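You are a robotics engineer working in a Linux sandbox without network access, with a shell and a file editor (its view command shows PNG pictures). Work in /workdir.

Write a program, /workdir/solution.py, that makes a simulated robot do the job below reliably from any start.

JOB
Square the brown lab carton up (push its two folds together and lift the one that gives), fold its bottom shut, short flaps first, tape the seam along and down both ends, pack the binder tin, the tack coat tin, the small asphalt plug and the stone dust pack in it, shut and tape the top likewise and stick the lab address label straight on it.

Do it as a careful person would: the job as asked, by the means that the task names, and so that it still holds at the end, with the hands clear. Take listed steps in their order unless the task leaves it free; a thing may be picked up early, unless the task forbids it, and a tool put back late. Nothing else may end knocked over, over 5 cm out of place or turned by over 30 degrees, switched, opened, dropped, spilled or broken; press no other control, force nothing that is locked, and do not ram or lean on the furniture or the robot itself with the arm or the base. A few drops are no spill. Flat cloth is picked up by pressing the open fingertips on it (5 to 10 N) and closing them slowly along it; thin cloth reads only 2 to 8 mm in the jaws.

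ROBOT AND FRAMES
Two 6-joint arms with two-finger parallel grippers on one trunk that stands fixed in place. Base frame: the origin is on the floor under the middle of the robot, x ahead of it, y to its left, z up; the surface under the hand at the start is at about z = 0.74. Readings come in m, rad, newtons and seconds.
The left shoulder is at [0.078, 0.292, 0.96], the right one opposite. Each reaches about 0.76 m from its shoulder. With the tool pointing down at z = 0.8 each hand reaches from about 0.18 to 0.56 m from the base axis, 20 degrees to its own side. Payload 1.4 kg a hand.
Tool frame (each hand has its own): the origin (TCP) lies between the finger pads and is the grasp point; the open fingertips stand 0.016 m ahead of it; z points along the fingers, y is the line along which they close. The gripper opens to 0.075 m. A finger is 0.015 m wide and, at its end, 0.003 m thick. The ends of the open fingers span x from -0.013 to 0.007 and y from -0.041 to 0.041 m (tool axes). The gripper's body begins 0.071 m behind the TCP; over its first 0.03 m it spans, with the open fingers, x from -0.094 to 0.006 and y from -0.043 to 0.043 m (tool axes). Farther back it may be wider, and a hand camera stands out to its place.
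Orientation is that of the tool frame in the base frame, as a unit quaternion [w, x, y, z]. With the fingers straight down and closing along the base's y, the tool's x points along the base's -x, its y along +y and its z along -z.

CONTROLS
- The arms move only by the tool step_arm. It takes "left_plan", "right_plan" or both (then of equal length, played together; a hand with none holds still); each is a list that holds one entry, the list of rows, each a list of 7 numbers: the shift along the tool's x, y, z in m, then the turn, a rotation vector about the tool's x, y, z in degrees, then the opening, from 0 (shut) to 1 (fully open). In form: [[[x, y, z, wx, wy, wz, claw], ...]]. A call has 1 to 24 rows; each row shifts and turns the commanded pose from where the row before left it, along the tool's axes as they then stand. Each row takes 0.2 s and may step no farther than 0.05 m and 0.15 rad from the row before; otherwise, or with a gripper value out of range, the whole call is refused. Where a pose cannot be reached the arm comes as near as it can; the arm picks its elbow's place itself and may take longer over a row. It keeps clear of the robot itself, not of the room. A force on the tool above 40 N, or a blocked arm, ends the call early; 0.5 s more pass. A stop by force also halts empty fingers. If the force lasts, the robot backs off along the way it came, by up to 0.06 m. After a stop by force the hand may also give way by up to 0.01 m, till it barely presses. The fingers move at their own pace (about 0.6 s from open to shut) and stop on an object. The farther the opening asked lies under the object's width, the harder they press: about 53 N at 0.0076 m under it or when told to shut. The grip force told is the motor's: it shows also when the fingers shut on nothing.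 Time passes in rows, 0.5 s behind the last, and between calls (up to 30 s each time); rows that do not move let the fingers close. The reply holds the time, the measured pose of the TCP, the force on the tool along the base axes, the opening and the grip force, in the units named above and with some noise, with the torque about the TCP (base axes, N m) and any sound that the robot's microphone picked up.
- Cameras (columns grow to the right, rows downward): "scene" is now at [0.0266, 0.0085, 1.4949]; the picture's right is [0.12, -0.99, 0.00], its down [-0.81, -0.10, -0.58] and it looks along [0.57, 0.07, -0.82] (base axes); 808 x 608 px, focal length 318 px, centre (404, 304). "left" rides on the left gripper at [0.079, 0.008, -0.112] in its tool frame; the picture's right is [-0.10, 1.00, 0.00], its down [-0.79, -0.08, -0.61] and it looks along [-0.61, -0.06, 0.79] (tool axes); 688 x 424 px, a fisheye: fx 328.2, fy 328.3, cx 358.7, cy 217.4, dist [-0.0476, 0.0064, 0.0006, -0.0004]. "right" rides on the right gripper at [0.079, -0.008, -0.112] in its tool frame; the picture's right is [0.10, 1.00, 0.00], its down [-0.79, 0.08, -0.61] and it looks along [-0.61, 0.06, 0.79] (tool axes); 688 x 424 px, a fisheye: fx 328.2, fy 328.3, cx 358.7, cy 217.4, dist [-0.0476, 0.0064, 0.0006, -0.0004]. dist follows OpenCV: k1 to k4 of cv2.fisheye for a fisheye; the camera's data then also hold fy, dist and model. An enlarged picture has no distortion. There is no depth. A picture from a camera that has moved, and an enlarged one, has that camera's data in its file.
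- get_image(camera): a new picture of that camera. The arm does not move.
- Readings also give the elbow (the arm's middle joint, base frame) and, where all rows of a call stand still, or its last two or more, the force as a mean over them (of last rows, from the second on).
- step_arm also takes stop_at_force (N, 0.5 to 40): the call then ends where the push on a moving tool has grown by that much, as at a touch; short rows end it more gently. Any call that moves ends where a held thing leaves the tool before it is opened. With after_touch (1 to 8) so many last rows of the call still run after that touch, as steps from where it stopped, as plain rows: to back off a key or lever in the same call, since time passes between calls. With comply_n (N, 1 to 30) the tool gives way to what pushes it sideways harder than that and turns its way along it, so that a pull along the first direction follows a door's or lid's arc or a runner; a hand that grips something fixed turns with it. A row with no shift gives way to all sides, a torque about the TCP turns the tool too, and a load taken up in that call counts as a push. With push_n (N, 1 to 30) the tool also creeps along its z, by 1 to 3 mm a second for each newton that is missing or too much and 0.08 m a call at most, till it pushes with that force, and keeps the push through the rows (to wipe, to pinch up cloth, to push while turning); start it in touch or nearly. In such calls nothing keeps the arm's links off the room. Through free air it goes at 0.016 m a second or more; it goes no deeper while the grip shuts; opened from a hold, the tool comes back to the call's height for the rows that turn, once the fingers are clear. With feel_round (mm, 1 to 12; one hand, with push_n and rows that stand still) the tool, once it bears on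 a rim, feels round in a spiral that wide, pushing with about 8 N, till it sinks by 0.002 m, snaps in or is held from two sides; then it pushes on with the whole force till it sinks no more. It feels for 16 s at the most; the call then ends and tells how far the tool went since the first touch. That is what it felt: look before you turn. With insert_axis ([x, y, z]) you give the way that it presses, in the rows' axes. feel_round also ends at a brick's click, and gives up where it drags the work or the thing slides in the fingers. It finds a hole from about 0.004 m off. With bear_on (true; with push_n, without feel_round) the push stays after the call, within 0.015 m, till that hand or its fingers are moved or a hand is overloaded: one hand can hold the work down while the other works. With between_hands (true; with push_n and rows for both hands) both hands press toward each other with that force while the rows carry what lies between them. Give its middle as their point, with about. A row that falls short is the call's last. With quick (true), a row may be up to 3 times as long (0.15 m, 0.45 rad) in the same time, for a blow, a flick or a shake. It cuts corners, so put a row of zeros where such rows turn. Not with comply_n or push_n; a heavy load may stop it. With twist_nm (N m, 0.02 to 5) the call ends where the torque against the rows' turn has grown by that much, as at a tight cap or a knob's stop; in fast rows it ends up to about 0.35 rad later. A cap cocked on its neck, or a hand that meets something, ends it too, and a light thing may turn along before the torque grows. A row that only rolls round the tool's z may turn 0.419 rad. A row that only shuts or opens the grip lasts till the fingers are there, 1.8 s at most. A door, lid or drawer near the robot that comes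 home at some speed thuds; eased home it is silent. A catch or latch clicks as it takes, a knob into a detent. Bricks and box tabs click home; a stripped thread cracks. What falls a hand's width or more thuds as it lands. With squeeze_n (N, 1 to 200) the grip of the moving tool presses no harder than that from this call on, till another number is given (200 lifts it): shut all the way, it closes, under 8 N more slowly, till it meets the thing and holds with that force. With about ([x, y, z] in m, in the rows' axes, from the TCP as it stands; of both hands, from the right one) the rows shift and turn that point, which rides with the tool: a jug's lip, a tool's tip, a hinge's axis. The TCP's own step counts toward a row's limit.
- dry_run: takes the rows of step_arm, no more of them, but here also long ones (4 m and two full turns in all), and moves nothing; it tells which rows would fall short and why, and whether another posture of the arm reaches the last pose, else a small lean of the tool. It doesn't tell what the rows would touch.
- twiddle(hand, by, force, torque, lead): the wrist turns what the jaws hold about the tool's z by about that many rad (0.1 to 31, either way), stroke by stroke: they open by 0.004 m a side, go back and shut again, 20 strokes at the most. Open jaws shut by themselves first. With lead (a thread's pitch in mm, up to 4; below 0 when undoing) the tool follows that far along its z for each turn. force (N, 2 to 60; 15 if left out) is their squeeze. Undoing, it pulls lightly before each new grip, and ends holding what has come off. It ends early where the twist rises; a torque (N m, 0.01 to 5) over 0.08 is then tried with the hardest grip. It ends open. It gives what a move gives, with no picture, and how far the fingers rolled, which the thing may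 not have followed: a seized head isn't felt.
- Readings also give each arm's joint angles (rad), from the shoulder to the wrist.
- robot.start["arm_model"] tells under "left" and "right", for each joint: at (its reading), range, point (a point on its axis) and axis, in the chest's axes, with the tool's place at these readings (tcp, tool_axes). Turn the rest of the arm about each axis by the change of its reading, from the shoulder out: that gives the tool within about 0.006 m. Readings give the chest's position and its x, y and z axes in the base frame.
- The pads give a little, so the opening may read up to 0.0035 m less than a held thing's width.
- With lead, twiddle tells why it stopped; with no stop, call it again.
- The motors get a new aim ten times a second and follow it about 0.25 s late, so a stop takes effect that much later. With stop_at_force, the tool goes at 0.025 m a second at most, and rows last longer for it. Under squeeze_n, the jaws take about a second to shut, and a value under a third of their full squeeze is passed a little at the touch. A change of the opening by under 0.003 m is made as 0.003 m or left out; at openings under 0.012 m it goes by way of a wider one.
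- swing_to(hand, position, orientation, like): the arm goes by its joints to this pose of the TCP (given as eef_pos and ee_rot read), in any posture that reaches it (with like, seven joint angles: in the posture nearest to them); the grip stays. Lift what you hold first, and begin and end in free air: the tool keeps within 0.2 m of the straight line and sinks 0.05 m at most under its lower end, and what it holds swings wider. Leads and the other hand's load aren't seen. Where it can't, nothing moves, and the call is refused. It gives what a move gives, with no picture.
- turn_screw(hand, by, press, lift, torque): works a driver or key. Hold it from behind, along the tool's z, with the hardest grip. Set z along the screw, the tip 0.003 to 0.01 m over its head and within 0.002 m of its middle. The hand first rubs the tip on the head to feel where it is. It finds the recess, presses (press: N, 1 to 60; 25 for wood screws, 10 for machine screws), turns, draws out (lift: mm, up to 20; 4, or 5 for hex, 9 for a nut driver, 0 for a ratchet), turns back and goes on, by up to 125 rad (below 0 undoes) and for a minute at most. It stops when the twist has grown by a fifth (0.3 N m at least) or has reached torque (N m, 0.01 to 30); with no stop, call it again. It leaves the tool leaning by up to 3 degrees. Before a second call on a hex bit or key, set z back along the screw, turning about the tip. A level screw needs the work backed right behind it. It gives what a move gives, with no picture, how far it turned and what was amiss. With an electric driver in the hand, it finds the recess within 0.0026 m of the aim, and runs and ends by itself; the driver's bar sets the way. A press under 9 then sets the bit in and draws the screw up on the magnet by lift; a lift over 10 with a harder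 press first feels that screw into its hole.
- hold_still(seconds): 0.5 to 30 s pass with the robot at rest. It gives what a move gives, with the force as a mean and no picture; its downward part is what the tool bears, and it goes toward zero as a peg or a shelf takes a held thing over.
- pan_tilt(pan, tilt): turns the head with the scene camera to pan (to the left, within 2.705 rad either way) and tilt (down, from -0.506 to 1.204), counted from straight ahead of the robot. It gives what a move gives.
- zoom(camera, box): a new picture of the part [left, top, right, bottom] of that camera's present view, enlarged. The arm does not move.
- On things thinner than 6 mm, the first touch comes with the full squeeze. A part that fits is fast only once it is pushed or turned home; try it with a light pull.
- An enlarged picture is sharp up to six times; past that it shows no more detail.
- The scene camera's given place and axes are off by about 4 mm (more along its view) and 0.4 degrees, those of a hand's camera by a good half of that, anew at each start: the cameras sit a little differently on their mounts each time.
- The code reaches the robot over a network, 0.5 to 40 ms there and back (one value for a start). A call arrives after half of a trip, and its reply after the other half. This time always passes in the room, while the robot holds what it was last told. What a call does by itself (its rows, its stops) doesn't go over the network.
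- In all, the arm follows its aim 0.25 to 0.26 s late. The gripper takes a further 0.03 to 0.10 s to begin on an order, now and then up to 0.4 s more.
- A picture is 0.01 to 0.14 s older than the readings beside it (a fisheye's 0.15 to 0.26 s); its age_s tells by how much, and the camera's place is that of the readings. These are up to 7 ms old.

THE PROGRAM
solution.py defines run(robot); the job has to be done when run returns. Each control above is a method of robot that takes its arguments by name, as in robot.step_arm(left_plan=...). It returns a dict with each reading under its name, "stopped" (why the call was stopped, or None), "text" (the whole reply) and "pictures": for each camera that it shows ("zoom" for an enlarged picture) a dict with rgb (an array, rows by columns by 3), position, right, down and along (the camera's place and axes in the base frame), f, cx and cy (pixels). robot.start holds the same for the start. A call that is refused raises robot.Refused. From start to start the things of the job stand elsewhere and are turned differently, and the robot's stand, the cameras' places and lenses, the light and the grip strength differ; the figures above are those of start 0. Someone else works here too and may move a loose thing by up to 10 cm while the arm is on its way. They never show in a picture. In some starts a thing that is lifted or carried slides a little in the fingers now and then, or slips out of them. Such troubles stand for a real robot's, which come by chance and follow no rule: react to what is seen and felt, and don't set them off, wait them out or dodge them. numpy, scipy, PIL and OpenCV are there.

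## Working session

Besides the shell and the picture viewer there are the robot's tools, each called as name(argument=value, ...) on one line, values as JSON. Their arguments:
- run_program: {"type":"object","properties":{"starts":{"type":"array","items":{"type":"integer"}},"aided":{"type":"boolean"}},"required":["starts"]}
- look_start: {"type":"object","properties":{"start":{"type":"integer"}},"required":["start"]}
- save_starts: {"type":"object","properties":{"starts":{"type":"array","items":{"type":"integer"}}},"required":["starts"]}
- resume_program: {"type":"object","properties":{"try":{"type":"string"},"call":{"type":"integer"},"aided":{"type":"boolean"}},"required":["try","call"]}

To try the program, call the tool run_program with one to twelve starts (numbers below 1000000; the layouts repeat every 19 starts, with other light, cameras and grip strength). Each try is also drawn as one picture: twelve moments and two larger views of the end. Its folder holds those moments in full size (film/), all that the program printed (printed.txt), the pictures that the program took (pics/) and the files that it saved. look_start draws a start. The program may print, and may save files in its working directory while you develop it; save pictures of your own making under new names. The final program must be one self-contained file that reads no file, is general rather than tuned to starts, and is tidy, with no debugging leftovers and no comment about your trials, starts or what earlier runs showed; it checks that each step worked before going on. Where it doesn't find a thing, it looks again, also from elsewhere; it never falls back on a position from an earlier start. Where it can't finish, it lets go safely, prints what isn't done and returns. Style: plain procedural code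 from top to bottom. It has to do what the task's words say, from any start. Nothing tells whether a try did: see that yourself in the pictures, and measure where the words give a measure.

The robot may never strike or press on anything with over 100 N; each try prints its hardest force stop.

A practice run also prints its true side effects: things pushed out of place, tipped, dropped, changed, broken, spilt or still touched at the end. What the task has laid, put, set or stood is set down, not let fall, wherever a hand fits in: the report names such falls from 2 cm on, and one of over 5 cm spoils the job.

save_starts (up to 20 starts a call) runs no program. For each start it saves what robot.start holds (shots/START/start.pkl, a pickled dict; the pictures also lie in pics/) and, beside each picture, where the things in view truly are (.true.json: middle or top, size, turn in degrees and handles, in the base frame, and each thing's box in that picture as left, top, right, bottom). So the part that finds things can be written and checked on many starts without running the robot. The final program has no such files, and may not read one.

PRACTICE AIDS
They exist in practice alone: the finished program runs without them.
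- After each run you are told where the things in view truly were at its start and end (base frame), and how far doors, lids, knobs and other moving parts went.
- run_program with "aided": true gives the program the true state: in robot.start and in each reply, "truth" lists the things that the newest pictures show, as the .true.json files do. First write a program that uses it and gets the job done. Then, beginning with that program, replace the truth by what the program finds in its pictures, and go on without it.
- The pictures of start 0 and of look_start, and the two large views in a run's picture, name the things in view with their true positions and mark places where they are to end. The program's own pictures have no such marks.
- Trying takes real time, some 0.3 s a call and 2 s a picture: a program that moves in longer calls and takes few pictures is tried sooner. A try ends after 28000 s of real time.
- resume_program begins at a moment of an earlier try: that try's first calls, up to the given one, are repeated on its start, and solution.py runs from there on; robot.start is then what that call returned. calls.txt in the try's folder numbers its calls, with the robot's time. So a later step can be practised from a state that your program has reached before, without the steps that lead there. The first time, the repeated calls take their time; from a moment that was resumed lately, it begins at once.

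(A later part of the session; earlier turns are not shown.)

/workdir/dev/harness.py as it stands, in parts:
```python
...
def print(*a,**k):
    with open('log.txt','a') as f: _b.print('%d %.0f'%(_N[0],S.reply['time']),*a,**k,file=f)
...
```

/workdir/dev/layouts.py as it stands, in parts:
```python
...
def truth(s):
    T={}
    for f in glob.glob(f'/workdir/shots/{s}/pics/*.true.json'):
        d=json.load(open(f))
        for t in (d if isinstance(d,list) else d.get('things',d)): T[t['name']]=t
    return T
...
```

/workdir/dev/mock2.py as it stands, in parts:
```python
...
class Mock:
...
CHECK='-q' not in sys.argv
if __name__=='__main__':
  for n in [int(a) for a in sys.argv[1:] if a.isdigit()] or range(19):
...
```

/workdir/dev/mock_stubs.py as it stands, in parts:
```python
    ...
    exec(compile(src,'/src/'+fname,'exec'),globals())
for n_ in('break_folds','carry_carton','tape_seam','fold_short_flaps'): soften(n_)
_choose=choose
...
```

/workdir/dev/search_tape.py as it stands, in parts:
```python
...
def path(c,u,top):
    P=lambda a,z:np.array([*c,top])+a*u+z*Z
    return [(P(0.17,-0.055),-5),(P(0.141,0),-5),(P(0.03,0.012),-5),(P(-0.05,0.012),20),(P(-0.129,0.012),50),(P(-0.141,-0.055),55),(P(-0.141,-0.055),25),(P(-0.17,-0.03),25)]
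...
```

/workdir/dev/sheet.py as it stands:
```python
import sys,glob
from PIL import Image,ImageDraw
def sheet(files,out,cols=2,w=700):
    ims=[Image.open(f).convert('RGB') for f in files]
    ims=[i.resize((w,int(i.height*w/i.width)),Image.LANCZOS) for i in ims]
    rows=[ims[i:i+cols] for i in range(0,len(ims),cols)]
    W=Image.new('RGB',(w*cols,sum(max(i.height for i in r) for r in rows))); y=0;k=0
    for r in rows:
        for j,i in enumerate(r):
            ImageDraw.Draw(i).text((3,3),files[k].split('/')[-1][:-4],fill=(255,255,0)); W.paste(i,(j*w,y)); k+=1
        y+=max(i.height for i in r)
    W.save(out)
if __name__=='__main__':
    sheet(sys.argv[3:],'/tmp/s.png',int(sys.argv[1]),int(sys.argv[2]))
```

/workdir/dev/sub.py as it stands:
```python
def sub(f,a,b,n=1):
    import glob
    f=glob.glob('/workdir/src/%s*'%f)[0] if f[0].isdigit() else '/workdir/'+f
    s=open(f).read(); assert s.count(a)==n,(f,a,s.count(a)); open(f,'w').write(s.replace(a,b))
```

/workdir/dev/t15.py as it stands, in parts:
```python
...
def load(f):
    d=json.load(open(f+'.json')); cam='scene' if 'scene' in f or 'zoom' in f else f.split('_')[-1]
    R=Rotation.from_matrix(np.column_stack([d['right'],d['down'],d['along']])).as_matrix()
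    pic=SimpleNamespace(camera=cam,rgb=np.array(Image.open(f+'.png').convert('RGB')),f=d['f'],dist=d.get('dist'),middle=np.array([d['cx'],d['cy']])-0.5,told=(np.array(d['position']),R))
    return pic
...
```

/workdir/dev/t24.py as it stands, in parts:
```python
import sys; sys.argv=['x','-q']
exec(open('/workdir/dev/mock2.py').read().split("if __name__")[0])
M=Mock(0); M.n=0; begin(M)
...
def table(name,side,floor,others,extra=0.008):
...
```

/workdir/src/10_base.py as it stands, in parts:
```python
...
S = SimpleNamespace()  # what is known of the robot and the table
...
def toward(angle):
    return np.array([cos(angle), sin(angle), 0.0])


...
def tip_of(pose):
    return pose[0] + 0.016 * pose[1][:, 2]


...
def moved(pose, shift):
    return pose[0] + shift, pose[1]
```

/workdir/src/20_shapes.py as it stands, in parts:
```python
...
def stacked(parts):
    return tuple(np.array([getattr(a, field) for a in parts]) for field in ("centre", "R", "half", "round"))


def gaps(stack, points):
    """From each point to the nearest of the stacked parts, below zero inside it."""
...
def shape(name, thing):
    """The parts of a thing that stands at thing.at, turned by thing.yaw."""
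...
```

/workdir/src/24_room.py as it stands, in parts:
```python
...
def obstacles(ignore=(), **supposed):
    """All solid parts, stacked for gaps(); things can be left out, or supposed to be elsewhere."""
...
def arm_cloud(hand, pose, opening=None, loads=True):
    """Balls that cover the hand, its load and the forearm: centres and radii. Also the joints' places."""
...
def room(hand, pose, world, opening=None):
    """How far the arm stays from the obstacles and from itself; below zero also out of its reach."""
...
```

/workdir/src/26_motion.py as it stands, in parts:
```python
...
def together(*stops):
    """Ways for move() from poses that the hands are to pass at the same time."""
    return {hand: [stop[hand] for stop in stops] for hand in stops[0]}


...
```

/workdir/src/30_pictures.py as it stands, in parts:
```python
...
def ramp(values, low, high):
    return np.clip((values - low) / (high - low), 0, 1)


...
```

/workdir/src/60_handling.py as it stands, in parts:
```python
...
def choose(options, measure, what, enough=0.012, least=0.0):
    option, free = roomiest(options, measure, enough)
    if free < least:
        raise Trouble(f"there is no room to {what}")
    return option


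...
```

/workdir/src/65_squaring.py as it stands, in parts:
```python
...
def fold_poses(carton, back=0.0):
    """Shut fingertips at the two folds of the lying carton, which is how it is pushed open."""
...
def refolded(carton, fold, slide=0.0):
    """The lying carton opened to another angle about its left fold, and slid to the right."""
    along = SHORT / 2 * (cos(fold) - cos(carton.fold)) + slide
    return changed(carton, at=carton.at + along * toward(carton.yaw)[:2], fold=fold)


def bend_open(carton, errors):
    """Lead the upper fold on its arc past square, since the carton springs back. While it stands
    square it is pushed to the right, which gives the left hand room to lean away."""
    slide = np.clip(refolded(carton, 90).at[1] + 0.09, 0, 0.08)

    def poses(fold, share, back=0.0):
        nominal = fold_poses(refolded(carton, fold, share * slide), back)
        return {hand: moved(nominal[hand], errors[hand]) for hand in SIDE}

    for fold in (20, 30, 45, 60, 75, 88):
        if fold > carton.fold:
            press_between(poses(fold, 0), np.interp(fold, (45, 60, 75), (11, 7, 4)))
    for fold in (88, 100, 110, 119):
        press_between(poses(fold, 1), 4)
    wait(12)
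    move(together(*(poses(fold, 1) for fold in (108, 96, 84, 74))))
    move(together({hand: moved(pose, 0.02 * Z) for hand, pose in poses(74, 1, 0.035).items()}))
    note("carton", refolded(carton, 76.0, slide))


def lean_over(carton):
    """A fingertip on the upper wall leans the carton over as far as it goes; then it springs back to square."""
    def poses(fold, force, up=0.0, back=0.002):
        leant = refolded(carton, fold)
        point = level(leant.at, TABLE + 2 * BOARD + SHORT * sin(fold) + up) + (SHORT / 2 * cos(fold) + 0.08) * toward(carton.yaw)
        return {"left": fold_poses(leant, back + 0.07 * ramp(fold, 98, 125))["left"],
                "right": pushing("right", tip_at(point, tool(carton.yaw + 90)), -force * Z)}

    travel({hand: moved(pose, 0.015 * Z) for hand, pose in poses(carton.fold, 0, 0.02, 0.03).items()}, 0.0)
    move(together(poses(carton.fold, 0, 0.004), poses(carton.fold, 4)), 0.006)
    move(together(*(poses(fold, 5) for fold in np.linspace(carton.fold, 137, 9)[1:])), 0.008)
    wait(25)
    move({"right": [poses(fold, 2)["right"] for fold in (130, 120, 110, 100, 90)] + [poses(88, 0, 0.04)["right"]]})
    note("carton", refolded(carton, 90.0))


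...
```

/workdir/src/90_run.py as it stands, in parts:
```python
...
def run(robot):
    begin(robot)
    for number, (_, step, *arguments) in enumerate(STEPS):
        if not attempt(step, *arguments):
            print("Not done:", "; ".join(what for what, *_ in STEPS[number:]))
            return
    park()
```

```bash
cd /workdir; cat > /tmp/q2.py <<'EOF'
import sys; sys.argv=['x','-q']
exec(open('/workdir/dev/mock2.py').read().replace("if __name__=='__main__':","if 0:"))
STEPS=STEPS[:10]
_mv=move
def move(ways,*a,**k):
    names=[f.name for f in traceback.extract_stack()]
    if 'left' in ways and ('lean_over' in names or 'bend_open' in names or 'break_folds' in names):
        for P in ways['left']:
            pts,rad,_=arm_cloud('left',P); g=gaps(stacked(shape('feeder',S.things['feeder'])),pts)-rad
            if g.min()<0.004: i=g.argmin(); print('  ',[n for n in names if n in('lean_over','bend_open','break_folds')],'%.0f'%(g.min()*1000),'tip',tip_of(P),'z',P[1][:,2],'pt',pts[i],(pts[i]-P[0])@P[1])
    _mv(ways,*a,**k)
for n in (3,7,14,17,1):
    M=Mock(n); M.n=n; print('layout',n); run(M); print(S.things['feeder'],S.things['carton'].at,S.table[0])
EOF
python3 /tmp/q2.py | cut -c1-200
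```

```text
layout 3
   ['bend_open'] -1 tip [0.309 0.031 0.732] z [ 0.003 -0.839 -0.544] pt [0.337 0.235 0.814] [-0.029  0.042 -0.2  ]
   ['lean_over'] -8 tip [0.31  0.084 0.75 ] z [ 0.    -0.843 -0.539] pt [0.31  0.235 0.797] [ 0.     0.042 -0.136]
   ['lean_over'] -20 tip [0.31  0.104 0.75 ] z [ 0.    -0.848 -0.53 ] pt [0.367 0.255 0.795] [-0.057  0.042 -0.136]
   ['lean_over'] -20 tip [0.31  0.113 0.75 ] z [ 0.    -0.848 -0.53 ] pt [0.367 0.264 0.795] [-0.057  0.042 -0.136]
   ['lean_over'] -20 tip [0.31  0.113 0.75 ] z [ 0.    -0.848 -0.53 ] pt [0.367 0.264 0.795] [-0.057  0.042 -0.136]
namespace(at=array([0.332, 0.291]), yaw=8.0) [ 0.31 -0.09] 0.13000000000000067
layout 7
   ['bend_open'] 0 tip [0.335 0.026 0.732] z [ 0.002 -0.806 -0.592] pt [0.42  0.208 0.813] [-0.086  0.042 -0.179]
   ['bend_open'] -4 tip [0.335 0.026 0.732] z [ 0.003 -0.839 -0.544] pt [0.42  0.212 0.802] [-0.086  0.042 -0.179]
   ['lean_over'] 2 tip [0.336 0.06  0.751] z [ 0.    -0.792 -0.611] pt [0.422 0.206 0.81 ] [-0.086  0.042 -0.136]
   ['lean_over'] -18 tip [0.336 0.079 0.75 ] z [ 0.    -0.843 -0.539] pt [0.422 0.23  0.797] [-0.086  0.042 -0.136]
   ['lean_over'] -20 tip [0.336 0.099 0.75 ] z [ 0.    -0.848 -0.53 ] pt [0.422 0.25  0.795] [-0.086  0.042 -0.136]
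   ['lean_over'] -25 tip [0.336 0.108 0.75 ] z [ 0.    -0.848 -0.53 ] pt [0.436 0.231 0.786] [-0.1    0.035 -0.108]
   ['lean_over'] -25 tip [0.336 0.108 0.75 ] z [ 0.    -0.848 -0.53 ] pt [0.436 0.231 0.786] [-0.1    0.035 -0.108]
namespace(at=array([0.452, 0.265]), yaw=-7.0) [ 0.336 -0.095] 0.22600000000000076
layout 14
   ['bend_open'] -2 tip [0.309 0.026 0.732] z [ 0.002 -0.806 -0.592] pt [0.353 0.173 0.84 ] [-0.044  0.    -0.166]
   ['bend_open'] -12 tip [0.309 0.026 0.732] z [ 0.003 -0.839 -0.544] pt [0.394 0.212 0.803] [-0.086  0.042 -0.179]
   ['bend_open'] 2 tip [0.31  0.024 0.737] z [ 0.    -0.802 -0.597] pt [0.396 0.188 0.806] [-0.086  0.042 -0.157]
   ['lean_over'] -5 tip [0.31  0.06  0.751] z [ 0.    -0.792 -0.611] pt [0.396 0.206 0.81 ] [-0.086  0.042 -0.136]
   ['lean_over'] -18 tip [0.31  0.079 0.75 ] z [ 0.    -0.843 -0.539] pt [0.396 0.23  0.797] [-0.086  0.042 -0.136]
   ['lean_over'] -29 tip [0.31  0.099 0.75 ] z [ 0.    -0.848 -0.53 ] pt [0.388 0.223 0.786] [-0.078  0.035 -0.108]
   ['lean_over'] -29 tip [0.31  0.108 0.75 ] z [ 0.    -0.848 -0.53 ] pt [0.41  0.231 0.786] [-0.1    0.035 -0.108]
   ['lean_over'] -29 tip [0.31  0.108 0.75 ] z [ 0.    -0.848 -0.53 ] pt [0.41  0.231 0.786] [-0.1    0.035 -0.108]
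namespace(at=array([0.383, 0.252]), yaw=-8.0) [ 0.31  -0.095] 0.1750000000000007
layout 17
   ['bend_open'] 4 tip [0.309 0.031 0.732] z [ 0.002 -0.806 -0.592] pt [0.394 0.213 0.814] [-0.086  0.042 -0.179]
   ['bend_open'] -1 tip [0.309 0.031 0.732] z [ 0.003 -0.839 -0.544] pt [0.394 0.235 0.814] [-0.086  0.042 -0.2  ]
   ['lean_over'] -11 tip [0.31  0.084 0.75 ] z [ 0.    -0.843 -0.539] pt [0.396 0.235 0.797] [-0.086  0.042 -0.136]
   ['lean_over'] -20 tip [0.31  0.104 0.75 ] z [ 0.    -0.848 -0.53 ] pt [0.396 0.255 0.795] [-0.086  0.042 -0.136]
   ['lean_over'] -20 tip [0.31  0.113 0.75 ] z [ 0.    -0.848 -0.53 ] pt [0.396 0.264 0.795] [-0.086  0.042 -0.136]
   ['lean_over'] -20 tip [0.31  0.113 0.75 ] z [ 0.    -0.848 -0.53 ] pt [0.396 0.264 0.795] [-0.086  0.042 -0.136]
namespace(at=array([0.409, 0.3  ]), yaw=35.0) [ 0.31 -0.09] 0.1660000000000007
layout 1
   ['lean_over'] -3 tip [0.357 0.104 0.75 ] z [ 0.    -0.848 -0.53 ] pt [0.443 0.273 0.807] [-0.086  0.042 -0.157]
   ['lean_over'] -8 tip [0.357 0.113 0.75 ] z [ 0.    -0.848 -0.53 ] pt [0.443 0.282 0.807] [-0.086  0.042 -0.157]
   ['lean_over'] -8 tip [0.357 0.113 0.75 ] z [ 0.    -0.848 -0.53 ] pt [0.443 0.282 0.807] [-0.086  0.042 -0.157]
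namespace(at=array([0.431, 0.33 ]), yaw=0.0) [ 0.357 -0.09 ] 0.24700000000000077
```

```bash
cd /workdir; for s in 20 40 47 52; do echo "--- $s"; sed -n '/== step 9/,/== step 10/p' runs/080_start$s/log.txt | cut -c1-130; done; grep -h "lean_o" runs/07[6-9]*/log.txt | cut -c1-230 | tail -8
```

```text
--- 20
113 114 == step 9 square the carton up cpu 15
115 114   carton lying [ 0.338 -0.115] -89.7 fold -0.5 share 0.99 err [ 4.6 -4. ] -0.1 wall 2 bot -,-0,0,- top -,-,-,-
117 114   carton lying [ 0.336 -0.114] -89.9 fold 2.0 share 0.98 err [ 2.5 -2.5] -0.2 wall 2 bot -,-0,0,- top -,-,-,-
117 114   choose open the carton (0.33 -0.12 -90) 30
119 122   carton lying [ 0.336 -0.114] -90.2 fold 2.0 share 0.98 err [ 2.5 -1. ] -0.3 wall 2 bot 0,-0,0,- top 0,-,0,0
152 178   carton lying [ 0.334 -0.12 ] -91.7 fold 80.8 share 0.94 err [ 2.2 -1. ] -1.1 wall 79 bot -,-0,0,- top -,-0,-,-
161 229   carton lying [ 0.335 -0.109] -89.7 fold 92.8 share 0.94 err [2.4 0.4] 0.9 wall 93 bot -,0,0,- top -,0,-,-
161 229 == step 10 stand it bottom up cpu 19
--- 40
125 149 == step 9 square the carton up cpu 15
127 149   carton lying [ 0.311 -0.093] -90.1 fold 2.0 share 0.95 err [-0.8 -2.2] 0.1 wall 2 bot -,0,-,- top -,-,-,-
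129 149   carton lying [ 0.311 -0.093] -90.1 fold 2.0 share 0.95 err [-0.8 -2.2] 0.1 wall 2 bot -,0,-,- top -,-,-,-
129 149   choose open the carton (0.31 -0.10 -90) 25
131 155   carton lying [ 0.311 -0.093] -90.1 fold 2.0 share 0.95 err [-0.8 -0.2] 0.1 wall 2 bot 0,0,0,0 top 0,-,0,-
165 212   carton lying [ 0.308 -0.115] -91.4 fold 82.2 share 0.95 err [-1.8  0.1] -0.1 wall 80 bot -,0,0,- top -,-0,-,-
174 263   carton lying [ 0.313 -0.105] -90.7 fold 93.0 share 0.94 err [ 1.4 -0.8] -0.5 wall 93 bot -,0,0,- top -,0,-,-
174 263 == step 10 stand it bottom up cpu 19
--- 47
110 112 == step 9 square the carton up cpu 15
112 112   carton lying [ 0.382 -0.092] -90.5 fold -0.4 share 0.99 wall - bot -,-0,-,- top -,-,-,-
114 112   carton lying [ 0.38  -0.091] -90.8 fold 2.0 share 0.98 wall - bot -,-0,-,- top -,-,-,-
114 112   choose open the carton (0.38 -0.10 -90) 54
116 121   carton lying [ 0.381 -0.091] -90.8 fold 2.0 share 0.98 err [ 3.7 -1.3] 0.2 wall 2 bot 0,-0,0,0 top 0,-,0,0
150 179   carton lying [ 0.379 -0.115] -92.4 fold 83.5 share 0.94 err [ 4.9 -1.3] -0.6 wall 82 bot -,-0,0,- top -,-0,-,-
159 230   carton lying [ 0.38 -0.11] -91.0 fold 93.0 share 0.94 err [ 3.3 -1.7] 0.8 wall 93 bot -,0,0,- top -,0,-,-
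159 230 == step 10 stand it bottom up cpu 19
--- 52
127 139 == step 9 square the carton up cpu 15
129 139   carton lying [ 0.304 -0.177] -89.9 fold 2.0 share 0.95 err [-0.9 -1.1] -0.1 wall - bot -,-,0,- top -,-,0,-
131 139   carton lying [ 0.304 -0.177] -89.6 fold 2.0 share 0.95 err [-0.9 -1.1] 0.2 wall - bot -,-,0,- top -,-,0,-
131 139   choose open the carton (0.31 -0.18 -90) 19
133 147   carton lying [ 0.304 -0.177] -89.6 fold 2.0 share 0.95 err [-0.9 -1.1] 0.2 wall 2 bot 0,-,0,0 top 0,-,0,0
167 201   carton lying [ 0.302 -0.12 ] -90.5 fold 81.3 share 0.93 err [-1.6 -1.2] -0.7 wall 79 bot -,0,0,- top -,0,-,-
176 252   carton lying [ 0.304 -0.109] -89.2 fold 89.8 share 0.93 err [-1.   4.5] 0.6 wall 93 bot -,0,0,- top -,0,-,-
176 252 == step 10 stand it bottom up cpu 20
156 213   !! at [('square_carton', 1451), ('lean_over', 1439), ('move', 541)] ('left', array([0.328, 0.11 , 0.751]), [0.6, -0.1, -0.6]) ('right', array([ 0.326, -0.073,  0.872]), [-2.4, -2.1, -0.9])
```

```bash
cd /workdir; cat > /tmp/e.py <<'EOF'
import sys; sys.path.insert(0,'dev')
from sub import sub
sub('65','''    slide = np.clip(refolded(carton, 90).at[1] + 0.09, 0, 0.08)

''','''    least, world = np.clip(refolded(carton, 90).at[1] + 0.09, 0, 0.08), obstacles(["carton", "table"])
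    slide = choose(least + np.arange(0, 0.061, 0.015), lambda slide: (
        room(hand, pose, world, 0) for hand, pose in fold_poses(refolded(carton, 119, slide)).items()), "open the carton", 0.022)

''')
sub('65','''        return {"left": fold_poses(leant, back + 0.07 * ramp(fold, 98, 125))["left"],
''','''        stop = fold_poses(refolded(carton, min(fold, 98)), back)["left"]
        return {"left": moved(stop, ramp(fold, 98, 125) * (0.15 * Z - 0.13 * toward(carton.yaw))),
''')
sub('65','''    move(together(*(poses(fold, 5) for fold in np.linspace(carton.fold, 137, 9)[1:])), 0.008)
''','''    move(together(*(poses(fold, 5) for fold in np.linspace(carton.fold, 137, 9)[1:])), 0.011)
''')
EOF
python3 /tmp/e.py; sed -i 's/for n in (3,7,14,17,1)/for n in (3,7,14,17,1,8,18,4,5)/' /tmp/q2.py; python3 /tmp/q2.py | cut -c1-200; cat src/80_packing.py
```

```text
layout 3
namespace(at=array([0.332, 0.291]), yaw=8.0) [ 0.31  -0.135] 0.13000000000000067
layout 7
namespace(at=array([0.452, 0.265]), yaw=-7.0) [ 0.336 -0.155] 0.22600000000000076
layout 14
namespace(at=array([0.383, 0.252]), yaw=-8.0) [ 0.31  -0.155] 0.1750000000000007
layout 17
namespace(at=array([0.409, 0.3  ]), yaw=35.0) [ 0.31 -0.15] 0.1660000000000007
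layout 1
namespace(at=array([0.431, 0.33 ]), yaw=0.0) [ 0.357 -0.09 ] 0.24700000000000077
layout 8
namespace(at=array([0.279, 0.308]), yaw=-17.0) [ 0.31 -0.12] 0.125
layout 18
namespace(at=array([0.331, 0.28 ]), yaw=0.0) [ 0.31  -0.135] 0.125
layout 4
namespace(at=array([0.431, 0.33 ]), yaw=0.0) [ 0.339 -0.09 ] 0.22900000000000076
layout 5
namespace(at=array([0.331, 0.33 ]), yaw=0.0) [ 0.31 -0.09] 0.13000000000000067
# ---------------------------------------------------------------- packing

SLOTS = {"binder tin": (1, None), PACK: (-1, None),  # two stacks that the short flaps can swing past:
         "tack coat tin": (1, "binder tin"), "small asphalt plug": (-1, PACK)}  # the side, and what lies under
SNUG = 0.008


def item_width(name):
    return 2 * ITEMS[name][1][1]


def item_grasps(hand, name, item, pitches=(0, 15, 25, 35, 43, 50, 55)):
    """Ways to grip a thing by its sides, the plainest first. A box turns into line with the fingers."""
    radial = heading(item.at - base(hand)[:2])
    along = (item.yaw - radial + 90) % 180 - 90
    offs = along + np.array([0, -180 * np.sign(along), 12, -12]) if name == PACK else (0, 30, -30, 60, -60, 90, -90)
    for off, pitch in product(offs, pitches):
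        R = tool(radial + off, pitch)
        yield tip_at(level(item.at, TABLE + ITEMS[name][1][2] + 0.01 * ramp(pitch, 35, 55)) + 0.006 * R[:, 2], R)


def best_grasp(name, item, world, hands=SIDE, **limits):
    """A hand and its grasp, and the room that they have."""
    hands = sorted(hands, key=lambda hand: apart(base(hand), item.at))
    return roomiest([(hand, grasp) for hand in hands for grasp in item_grasps(hand, name, item, **limits)],
                    lambda option: access(*option, world, OPEN), SNUG)


def take_item(hand, name, grasp):
    take(hand, name, grasp, OPEN, item_width(name), 1.2, 18)
    lift(hand)


def drag_item(name):
    """With a fingertip on its top, slide a thing to where it can be gripped."""
    item, world = S.things[name], obstacles([name])
    hand = min(SIDE, key=lambda hand: apart(base(hand), item.at))
    radial, top = heading(item.at - base(hand)[:2]), TABLE + 2 * ITEMS[name][1][2]

    def finger(at, R):
        return tip_at(level(at, top) - 0.008 * toward(radial), R)

    def measures(option):
        way, R = option
        for share in (1, 0, 0.25, 0.5, 0.75):
            yield spacing(name, changed(item, at=item.at + share * way)) - 0.002
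            yield from access(hand, finger(item.at + share * way, R), world, 0.0)
        yield best_grasp(name, changed(item, at=item.at + way), world)[1]

    ways = [length * toward(radial + 180 + turn)[:2] for length, turn in product((0.06, 0.1, 0.15), (0, 30, -30, 60, -60, 90, -90))]
    way, R = choose(product(ways, [tool(radial, pitch, roll) for pitch, roll in product((20, 32, 40), (90, -90))]),
                    measures, f"slide the {name}", SNUG)
    travel({hand: above(finger(item.at, R), HOVER)}, 0.0)
    start = finger(spot(hand, name).at, R)
    move({hand: [moved(start, 0.012 * Z)]})
    settle({hand: moved(start, 0.012 * Z)}, 0.002)
    move({hand: [pushing(hand, moved(start, share * level(way, 0)), -6 * Z) for share in (0, 0.5, 1.15)]}, 0.005)
    note(name, changed(item, at=item.at + way))
    move({hand: [moved(start, level(way, 0.01)), above(moved(start, level(way, 0)), HOVER)]}, 0.015)


def move_item(name, xs, ys, suits):
    """Carry a thing to the nearest free place that suits."""
    for _ in range(3):
        item, world = S.things[name], obstacles([name])
        (hand, grasp), free = best_grasp(name, item, world)
        if free > 0.004:
            break
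        drag_item(name)
        locate(name)
    else:
        raise Trouble(f"the {name} is out of reach")

    def measures(target):
        yield spacing(name, target) - 0.025
        yield from access(hand, carried(grasp, item, target), world, OPEN)
        yield suits(target)

    spots = sorted((np.array(spot) for spot in product(xs, ys) if spot[0] > S.table[0] + 0.06), key=lambda spot: apart(spot, item.at))
    swing = heading(item.at - base(hand)[:2])
    target = choose((SimpleNamespace(at=spot, yaw=item.yaw + heading(spot - base(hand)[:2]) - swing + turn)
                     for spot, turn in product(spots, (0, 30, -30))), measures, f"put the {name} down", SNUG)
    take_item(hand, name, grasp)
    put_down(hand, target)


def keep_in_reach(name):
    """Move a thing aside if the carton is going to stand too close in front of it."""
    standing = changed(work_places(S.things["carton"])[0], stance="upright")
    worlds = [obstacles([name, "table"], carton=changed(standing, at=standing.at + (0.015, dy))) for dy in (-0.025, 0.025)]

    def suits(item):
        clear = gaps(stacked(shape("carton", standing)), skin(shape(name, item))).min() - 0.05
        return min(clear, *(best_grasp(name, item, world)[1] for world in worlds))

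    if suits(locate(name)) < 0.004 and -0.3 < S.things[name].at[1] < 0.2:
        move_item(name, np.arange(0.5, 0.66, 0.05), np.r_[-0.55:-0.36:0.06, 0.16:0.5:0.06], suits)


def way_in(name):
    """The hand's poses from over the carton down to a thing's place in it, leaning away from the long wall."""
    (centre, u, v), (side, under), half = frame(), SLOTS[name], ITEMS[name][1]
    R = rot(u, side * 15) @ tool(heading(u) + 180)
    rest = BOARD + 0.002 + (2 * ITEMS[under][1][2] if under else 0) + half[2] + half[1] * sin(15)
    return [tip_at(level(centre + side * across * v, TABLE + height) + 0.006 * R[:, 2], R)
            for across, height in ((0.02, 0.245), (0.025, 0.17), (0.034, 0.115), (0.038, rest + 0.035), (0.038, rest))]


def pack(name):
    """The right hand takes a thing from straight above; one that lies too far for that is brought nearer first."""
    bring_carton(work_places)
    for _ in range(3):
        world = obstacles([name])
        (_, grasp), free = best_grasp(name, locate(name), world, ["right"], pitches=[0])
        if free > 0.004:
            break
        move_item(name, np.arange(0.24, 0.53, 0.04), np.r_[-0.5:-0.33:0.04, 0.06:0.2:0.025],
                  lambda target: best_grasp(name, target, world, ["right"], pitches=[0])[1])
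    else:
        raise Trouble(f"the {name} can't be taken from above")
    take_item("right", name, grasp)
    see_carton()
    over, *down, goal = way_in(name)
    travel({"right": over})
    check_load("right")
    for stop in down:
        move({"right": [stop]}, 0.012)
        settle({"right": stop}, 0.002)
    lower("right", goal, item_width(name) + 0.008)
    move({"right": down[-1:]}, 0.006)
    move({"right": [*down[-2::-1], over]}, 0.015)
```

```bash
cd /workdir; cat dev/e34.py; echo ------; cat dev/e35.py; echo -----; cat runs/068*/printed.txt | cut -c1-200 | head -50
```

```text
from lib import *
def run(robot):
    begin(robot); T=ST['truth']; park(claw=1); snap(None); h='left'
    t=T['lab address label']; c=np.array(t['centre']); e=np.array([*cs(t['yaw']),0]); f=np.cross(Z,e); E=c-0.057*f
    travel('right',*look_pose('right',E,[0.15,-1,0.25],0.36)); zoom_at('a','right',E)
    dip=45; z=cs(dip)[0]*f-cs(dip)[1]*Z; y=-(cs(dip)[1]*f+cs(dip)[0]*Z); R=np.column_stack([np.cross(y,z),y,z])
    up=lambda P,w: finger(P,R,-1,w)
    def rep(tag,pic=None):
        r=ST['r']
        if pic: zoom_at(pic,'right',E+0.02*f+0.01*Z,55)
        else: snap(None,'right')
        print(tag,r['time'],ftip(h,-1).round(3),r['left_grip_width'],r['left_force'],tr('lab address label'),T['lab address label']['foot_top_z'],T['label feeder']['centre'],heard())
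    G=E+0.02*f+0.003*Z
    travel2({h:[up(G+0.1*Z-0.03*f,0.05),up(G+0.02*Z-0.02*f,0.05)]},claw=0.05/0.075); move(h,*up(G,0.05),step=0.005); settle(h,up(G,0.05)[0]); rep('at','b'); snap('b2','left')
    for w in(0.03,0.015): move(h,*up(G,w),claw=w/0.075); grip(h,w/0.075,n=2); rep(w,'c%d'%(w*1000))
    move(h,*up(G,0.0),claw=0); grip(h,0,n=3); rep('shut','d')
    for k in(1,2,3):
        shift(h,-0.02*f+0.007*Z,step=0.004); rep('pull','e%d'%k)
    shift(h,0.06*Z,step=0.01); rep('up'); zoom_at('f','right',tip(h)+0.02*f,90); snap('f2','left')
------
from lib import *
def run(robot):
    begin(robot); T=ST['truth']; h='left'; travel('right',[0.3,-0.4,1.0],tool(0))
    C=np.array([0.44,0.0,0.754]); f=np.array([*cs(-65),0]); e=np.cross(f,Z)
    def Rd(dip):
        z=cs(dip)[0]*f-cs(dip)[1]*Z; y=-(cs(dip)[1]*f+cs(dip)[0]*Z); return np.column_stack([np.cross(y,z),y,z])
    def rep(tag,pic=None):
        r=ST['r']
        if pic: zoom_at(pic,'right',C+0.02*Z,80)
        else: snap(None,'right')
        t=T['lab address label']; d=tip(h)-C; l=np.array(t['centre'])-C
        print(tag,r['time'],np.array([d@f,d@e,d[2]]).round(3),r['left_force'],np.array([l@f,l@e,l[2]]).round(3),t['yaw'],t['tilt'],t['foot_top_z'],heard())
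    travel('right',*look_pose('right',C,[-0.5,-1,0.35],0.3))
    shift(h,0.05*Z); far=C+0.057*f
    at=lambda a,dip,r=0.094,up=0: tipto(far+r*(-cs(a)[0]*f+cs(a)[1]*Z)+up*Z,Rd(dip))
    travel(h,*at(56,45,up=0.08)); move(h,*at(56,45,up=0.015),step=0.015); rep('over','a')
    move(h,*at(56,45,up=-0.002),step=0.005); rep('touch','b')
    for a,dip in((40,40),(25,35),(12,32),(4,30)):
        move(h,*at(a,dip),step=0.006); rep(a,'c%d'%a)
    grip(h,0.2,n=3); rep('open','d')
    for k in(1,2):
        shift(h,-0.015*f+0.003*Z,step=0.004); rep('back','e%d'%k)
    shift(h,0.06*Z-0.02*f,step=0.01); rep('up','f'); snap_at('g',C,0.1)
-----
over 45.6 [ 0.005 -0.002  0.097] [2.4, -1.2, 2.2] [ 0.028 -0.006  0.058] -151.0 56 [0.766, 0.858] 
touch 47.3 [ 0.005 -0.002  0.08 ] [0.2, 0.0, 1.5] [ 0.03  -0.006  0.043] -151.0 52 [0.753, 0.841] 
40 49.3 [-0.014 -0.001  0.065] [1.3, -0.4, 0.9] [ 0.02  -0.004  0.035] -152.0 40 [0.753, 0.825] 
25 51.2 [-0.028 -0.001  0.043] [1.3, -0.8, 1.4] [ 0.011 -0.006  0.024] -152.0 26 [0.753, 0.803] 
12 52.9 [-0.033 -0.002  0.022] [-1.9, 0.3, 3.0] [ 0.01  -0.007  0.014] -152.0 9 [0.753, 0.782] 
4 54.5 [-0.034 -0.002  0.013] [-1.6, 1.0, 3.2] [ 0.009 -0.007  0.009] -152.0 1 [0.753, 0.773] 
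open 56.1 [-0.035 -0.001  0.009] [-0.7, -0.7, 0.4] [ 0.006 -0.005  0.004] -152.0 6 [0.753, 0.763] 
back 57.9 [-0.049 -0.001  0.01 ] [1.9, -0.4, -1.7] [-0.008 -0.002  0.004] -154.0 6 [0.753, 0.763] 
back 59.6 [-0.065 -0.001  0.012] [0.6, -1.0, -1.7] [-0.023  0.     0.005] -157.0 8 [0.753, 0.765] 
up 61.9 [-0.086 -0.001  0.073] [1.1, -1.6, -1.9] [-0.062  0.005  0.   ] -164.0 0 [0.753, 0.754] 
```

```bash
cd /workdir; cat src/30_pictures.py; ls runs/068*/ runs/068*/pics | head -60
```

```text
# ---------------------------------------------------------------- pictures

def project(picture, points):
    x, y, z = np.moveaxis((points - picture.position) @ picture.R, -1, 0)
    if picture.dist is None:
        scale = 1 / np.maximum(z, 1e-3)
    else:
        radius = np.hypot(x, y) + 1e-12
        angle = np.arctan2(radius, z)
        scale = angle * np.polyval([*picture.dist[::-1], 1], angle ** 2) / radius
    return np.stack([x * scale, y * scale], -1) * picture.f + picture.middle


def rays(picture, pixels):
    """Lines of sight of a picture without distortion."""
    flat = (np.asarray(pixels, float) - picture.middle) / picture.f
    return np.concatenate([flat, np.ones_like(flat[..., :1])], -1) @ picture.R.T


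def meet(picture, sight, point, normal):
    """Where lines of sight meet a plane."""
    return picture.position + sight * ((point - picture.position) @ normal / (sight @ normal))[..., None]


def sample(picture, image, points):
    pixels = project(picture, points).astype(np.float32)
    return cv2.remap(image, pixels[..., 0], pixels[..., 1], cv2.INTER_LINEAR)


def developed(reply, key, camera):
    """A picture of a reply, with the camera's place as the robot tells it."""
    data = reply["pictures"][key]
    R = Rotation.from_matrix(np.column_stack([data["right"], data["down"], data["along"]])).as_matrix()
    picture = SimpleNamespace(camera=camera, rgb=np.asarray(data["rgb"]), f=data["f"], dist=data.get("dist"),
                              middle=np.array([data["cx"], data["cy"]]) - 0.5, told=(np.array(data["position"]), R))
    if camera != "scene":
        p, held = read_pose(S.reply, camera)
        picture.q = inverse(camera, (p, held))
        picture.mount = held.T @ (picture.told[0] - p), held.T @ R
    return corrected(picture, S.error)


def corrected(picture, errors):
    """The picture with its camera where it truly was."""
    error = errors[picture.camera]
    if picture.camera == "scene":
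        return changed(picture, position=picture.told[0] + error[:3], R=turned(error[3:]) @ picture.told[1])
    p, R = true_pose(picture.camera, picture.q, error)
    return changed(picture, position=p + R @ (picture.mount[0] + error[9:12]),
                   R=R @ turned(error[12:]) @ picture.mount[1])


def photo(camera):
    return developed(ask("get_image", camera=camera), camera, camera)


def close_up(point, radius):
    """An enlarged picture of the scene camera round a point."""
    wide = S.overview
    height, width = wide.rgb.shape[:2]
    half = np.clip(radius * wide.f / ((point - wide.position) @ wide.R[:, 2]), height / 12, height / 2 - 1)
    half = np.array([half * width / height, half])
    middle = np.clip(project(wide, point), half, [width, height] - half)
    return developed(ask("zoom", camera="scene", box=[float(a) for a in (*(middle - half), *(middle + half))]),
                     "zoom", "scene")


def aimed(picture, point, radius, size=420):
    """The part of a picture round a point, as seen by a camera without distortion that looks straight at it."""
    along = unit(point - picture.position)
    view = changed(picture, R=axes(unit(cross(picture.R[:, 1], along)), along), dist=None,
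                   f=size / 2 * max(np.linalg.norm(point - picture.position) / radius, 0.7),
                   middle=np.full(2, size / 2 - 0.5))
    points = view.position + rays(view, np.moveaxis(np.indices((size, size))[::-1], 0, -1))
    view.rgb = sample(picture, picture.rgb, points)
    view.grey = table_colour(picture)
    return view


def table_colour(picture):
    """The colour of the bare table in this picture, against which all other colours are judged."""
    grid = np.stack(np.meshgrid(np.arange(0.28, 0.75, 0.005), np.arange(-0.6, 0.6, 0.005), [TABLE]), -1)[:, :, 0]
    pixels = sample(picture, picture.rgb, grid).reshape(-1, 3).astype(float)
    pixels = pixels[(pixels.min(1) > 0.72 * pixels.max(1)) & (pixels.mean(1) > 85) & (pixels.mean(1) < 200)]
    if len(pixels) > 150:
        S.grey[picture.camera] = np.median(pixels, 0)
    return S.grey[picture.camera]


def ramp(values, low, high):
    return np.clip((values - low) / (high - low), 0, 1)


def likeness(rgb, grey, colour):
    """For each pixel, from 0 to 1, how well it fits a named colour."""
    logs = np.log(cv2.GaussianBlur(rgb.astype(np.float32), (0, 0), 1.0) + 4) - np.log(np.float32(grey) + 4)
    red, yellow, light = logs[..., 0] - logs[..., 1], logs[..., 1] - logs[..., 2], logs.mean(-1)
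    warm, plain = red + yellow, ramp(np.abs(red) + np.abs(yellow), 0.4, 0.2)
    if colour == "card":
        return ramp(warm, 0.1, 0.4) * ramp(yellow - 0.4 * red, -0.05, 0.05) * ramp(light, -2.2, -1.8)
    if colour == "bare card":
        return ramp(warm, 0.1, 0.4) * ramp(warm, 0.9, 0.7) * ramp(light, -1.6, -1.2)
    if colour == "gun":
        return ramp(warm, 0.4, 0.8)
    if colour == "red":
        return ramp(red - yellow, 0.15, 0.5)
    if colour == "orange":
        return ramp(yellow, 0.4, 0.55) * ramp(red, 0.25, 0.35)
    if colour == "blue":
        return ramp(-warm, 0.2, 0.6) * ramp(-yellow, 0.05, 0.2)
    if colour == "green":
        return ramp(yellow - red, 0.15, 0.55) * ramp(-red, 0.05, 0.25)
    if colour == "dark":
        return ramp(light, -0.3, -0.6) * ramp(np.abs(warm), 0.7, 0.4)
    if colour == "white":
        return ramp(light, 0.05, 0.25) * plain
    return ramp(light, -0.5, -0.3) * ramp(np.abs(red) + np.abs(yellow), 0.16, 0.1)


def outline(picture, clouds, paints=repeat(1)):
    """The mask of the pixels that convex clouds of points cover; a paint of 0 rubs out what lies behind."""
    mask = np.zeros(picture.rgb.shape[:2], np.uint8)
    for cloud, paint in zip(clouds, paints):
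        if picture.dist is None:
            cloud = cloud[(cloud - picture.position) @ picture.R[:, 2] > 0.01]
        if len(cloud) > 2:
            pixels = np.clip(project(picture, cloud), -4000, 4000) * 16
            cv2.fillConvexPoly(mask, cv2.convexHull(pixels.astype(np.int32)), paint, shift=4)
    return mask


def hidden(picture, names=()):
    """The mask of the pixels that the robot, the named things or the picture's border take up."""
    clouds = [np.array([[x, y, 0.86] for x in np.linspace(-0.1, 0.152, 8) for y in np.linspace(-0.4, 0.4, 9)])]
    for hand in SIDE:
        p, R = pose(hand)
        blocks = hand_blocks(width(hand))
        own = picture.camera == hand
        clouds += [p + block @ R.T for block in (blocks[:3] if own else blocks)]
        if S.held[hand] and S.held[hand].name in names:
            clouds.append(p + S.held[hand].skin @ R.T)
        if not own:
            joints = chain(hand, inverse(hand, (p, R)))[1]
            clouds += [np.vstack([joints[k] + 0.04 * BOX_CORNERS, joints[k + 1] + 0.035 * BOX_CORNERS]) for k in (1, 2, 3)]
    clouds += [corners(a) for name in names if name in S.things for a in shape(name, S.things[name])]
    mask = outline(picture, clouds) | (picture.rgb.max(-1) == 0)
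    return cv2.dilate(mask, np.ones((7, 7), np.uint8))


def match(view, colour, parts_for, start, steps, ignore=(), paints=repeat(1)):
    """Fit the outline of a shape to the pixels of a colour. Gives the shape's numbers, a score, the
    share of its visible outline that has the colour, and the share of it that is visible."""
    seen = 1 - hidden(view, ignore)
    gain = (2 * likeness(view.rgb, view.grey, colour) - 1) * seen

    def mask(numbers):
        return outline(view, [corners(a) for a in parts_for(numbers)], paints)

    def score(numbers):
        return cv2.sumElems(cv2.copyTo(gain, mask(numbers)))[0]

    best, steps = np.array(start, float), np.diag(steps)
    steps = steps[steps.any(1)]
    top = score(best)
    for scale in (1, 0.5, 0.25, 0.12, 0.06, 0.03):
        for _ in range(12):
            before = top
            for step in np.vstack([steps, -steps]) * scale:
                value = score(best + step)
                if value > top:
                    best, top = best + step, value
            if top == before:
                break
    whole, visible = int(mask(best).sum()), int((mask(best) & seen).sum())
    return SimpleNamespace(numbers=best, score=top, share=0.5 + 0.5 * top / max(visible, 1), visible=visible / max(whole, 1))


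runs/068_start9/:
a.pkl
a.png
b.pkl
b.png
c12.pkl
c12.png
c25.pkl
c25.png
c4.pkl
c4.png
c40.pkl
c40.png
calls.txt
cmdlog.pkl
d.pkl
d.png
e1.pkl
e1.png
e2.pkl
e2.png
f.pkl
f.png
film
film.png
g.pkl
g.png
pics
printed.txt
solution.py

runs/068_start9/pics:
044_left.json
044_left.png
052_right.json
052_right.png
053_zoom.json
053_zoom.png
055_right.json
055_right.png
056_zoom.json
056_zoom.png
059_right.json
059_right.png
060_zoom.json
060_zoom.png
062_right.json
062_right.png
063_zoom.json
063_zoom.png
065_right.json
065_right.png
066_zoom.json
066_zoom.png
069_right.json
069_right.png
070_zoom.json
070_zoom.png
072_right.json
072_right.png
```

```bash
cd /workdir; python3 dev/sheet.py 4 400 runs/067_start9/b.png runs/067_start9/d.png runs/067_start9/e2.png runs/067_start9/f2.png runs/068_start9/a.png runs/068_start9/c25.png runs/068_start9/d.png runs/068_start9/e2.png | tail -1; cat runs/067*/printed.txt | cut -c1-220; python3 - <<'EOF'
import sys; sys.path.insert(0,'/workdir/dev')
from layouts import truth
import pickle, numpy as np
T=pickle.load(open('/workdir/dev/tables.pkl','rb'))
for n in range(19):
    t=truth(n).get('lab address label')
    if t: c=t['centre']; print(n,c[:2],t['yaw']+90,'r %.2f az %.0f front %.2f'%(np.hypot(c[0]-.06,c[1]-.3),np.degrees(np.arctan2(c[1]-.3,c[0]-.06)),T[n][0]))
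print(truth(9)['lab address label'])
EOF
```

```text
at 16.0 [0.418 0.38  0.818] 0.0499 [-1.4, -0.3, -0.3] {'centre': [0.455, 0.38, 0.815], 'yaw': -90.0, 'tilt': 0} [0.814, 0.816] [0.481, 0.38, 0.777] 
0.03 18.3 [0.416 0.379 0.816] 0.0299 [-0.8, 0.6, -2.2] {'centre': [0.455, 0.38, 0.815], 'yaw': -90.0, 'tilt': 0} [0.814, 0.816] [0.481, 0.38, 0.777] 
0.015 20.9 [0.416 0.38  0.816] 0.0151 [-0.4, 0.6, -2.0] {'centre': [0.455, 0.38, 0.815], 'yaw': -90.0, 'tilt': 0} [0.815, 0.816] [0.481, 0.38, 0.777] 
shut 23.1 [0.425 0.383 0.831] 0.0003 [-3.4, -0.5, 6.8] {'centre': [0.47, 0.385, 0.828], 'yaw': -88.0, 'tilt': 1} [0.815, 0.842] [0.481, 0.38, 0.777] 
pull 25.3 [0.407 0.383 0.832] 0.0003 [3.4, 1.0, -0.3] {'centre': [0.452, 0.384, 0.828], 'yaw': -87.0, 'tilt': 1} [0.815, 0.842] [0.481, 0.38, 0.777] 
pull 27.4 [0.379 0.381 0.833] 0.0003 [2.2, 0.8, -1.3] {'centre': [0.424, 0.383, 0.828], 'yaw': -86.0, 'tilt': 2} [0.814, 0.842] [0.481, 0.38, 0.777] 
pull 29.5 [0.36 0.38 0.84] 0.0003 [3.3, 2.1, -1.6] {'centre': [0.405, 0.382, 0.832], 'yaw': -86.0, 'tilt': 9} [0.814, 0.849] [0.481, 0.38, 0.777] 
up 31.8 [0.357 0.379 0.897] 0.0003 [-1.2, -2.7, -2.9] {'centre': [0.384, 0.379, 0.86], 'yaw': -86.0, 'tilt': 56} [0.814, 0.906] [0.481, 0.38, 0.777] 
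0 [0.392, 0.354] 37.0 r 0.34 az 9 front 0.28
1 [0.405, 0.33] 0.0 r 0.35 az 5 front 0.25
2 [0.305, 0.43] 0.0 r 0.28 az 28 front 0.13
3 [0.306, 0.287] 8.0 r 0.25 az -3 front 0.13
4 [0.405, 0.33] 0.0 r 0.35 az 5 front 0.23
5 [0.305, 0.33] 0.0 r 0.25 az 7 front 0.13
6 [0.39, 0.436] 2.0 r 0.36 az 22 front 0.27
7 [0.426, 0.268] -7.0 r 0.37 az -5 front 0.23
8 [0.254, 0.316] -17.0 r 0.19 az 5 front 0.12
9 [0.455, 0.38] 0.0 r 0.40 az 11 front 0.27
10 [0.294, 0.417] 2.0 r 0.26 az 27 front 0.15
11 [0.429, 0.453] 33.0 r 0.40 az 23 front 0.24
12 [0.377, 0.385] -5.0 r 0.33 az 15 front 0.13
13 [0.289, 0.402] -36.0 r 0.25 az 24 front 0.12
14 [0.357, 0.256] -8.0 r 0.30 az -8 front 0.18
15 [0.438, 0.444] -16.0 r 0.40 az 21 front 0.18
16 [0.405, 0.38] 0.0 r 0.35 az 13 front 0.24
17 [0.388, 0.285] 35.0 r 0.33 az -3 front 0.17
18 [0.305, 0.28] 0.0 r 0.25 az -5 front 0.12
{'name': 'lab address label', 'centre': [0.455, 0.38, 0.815], 'size': [0.076, 0.114, 0.0], 'yaw': -90.0, 'tilt': 0, 'foot_top_z': [0.814, 0.816], 'box': [434, 152, 505, 233]}
```

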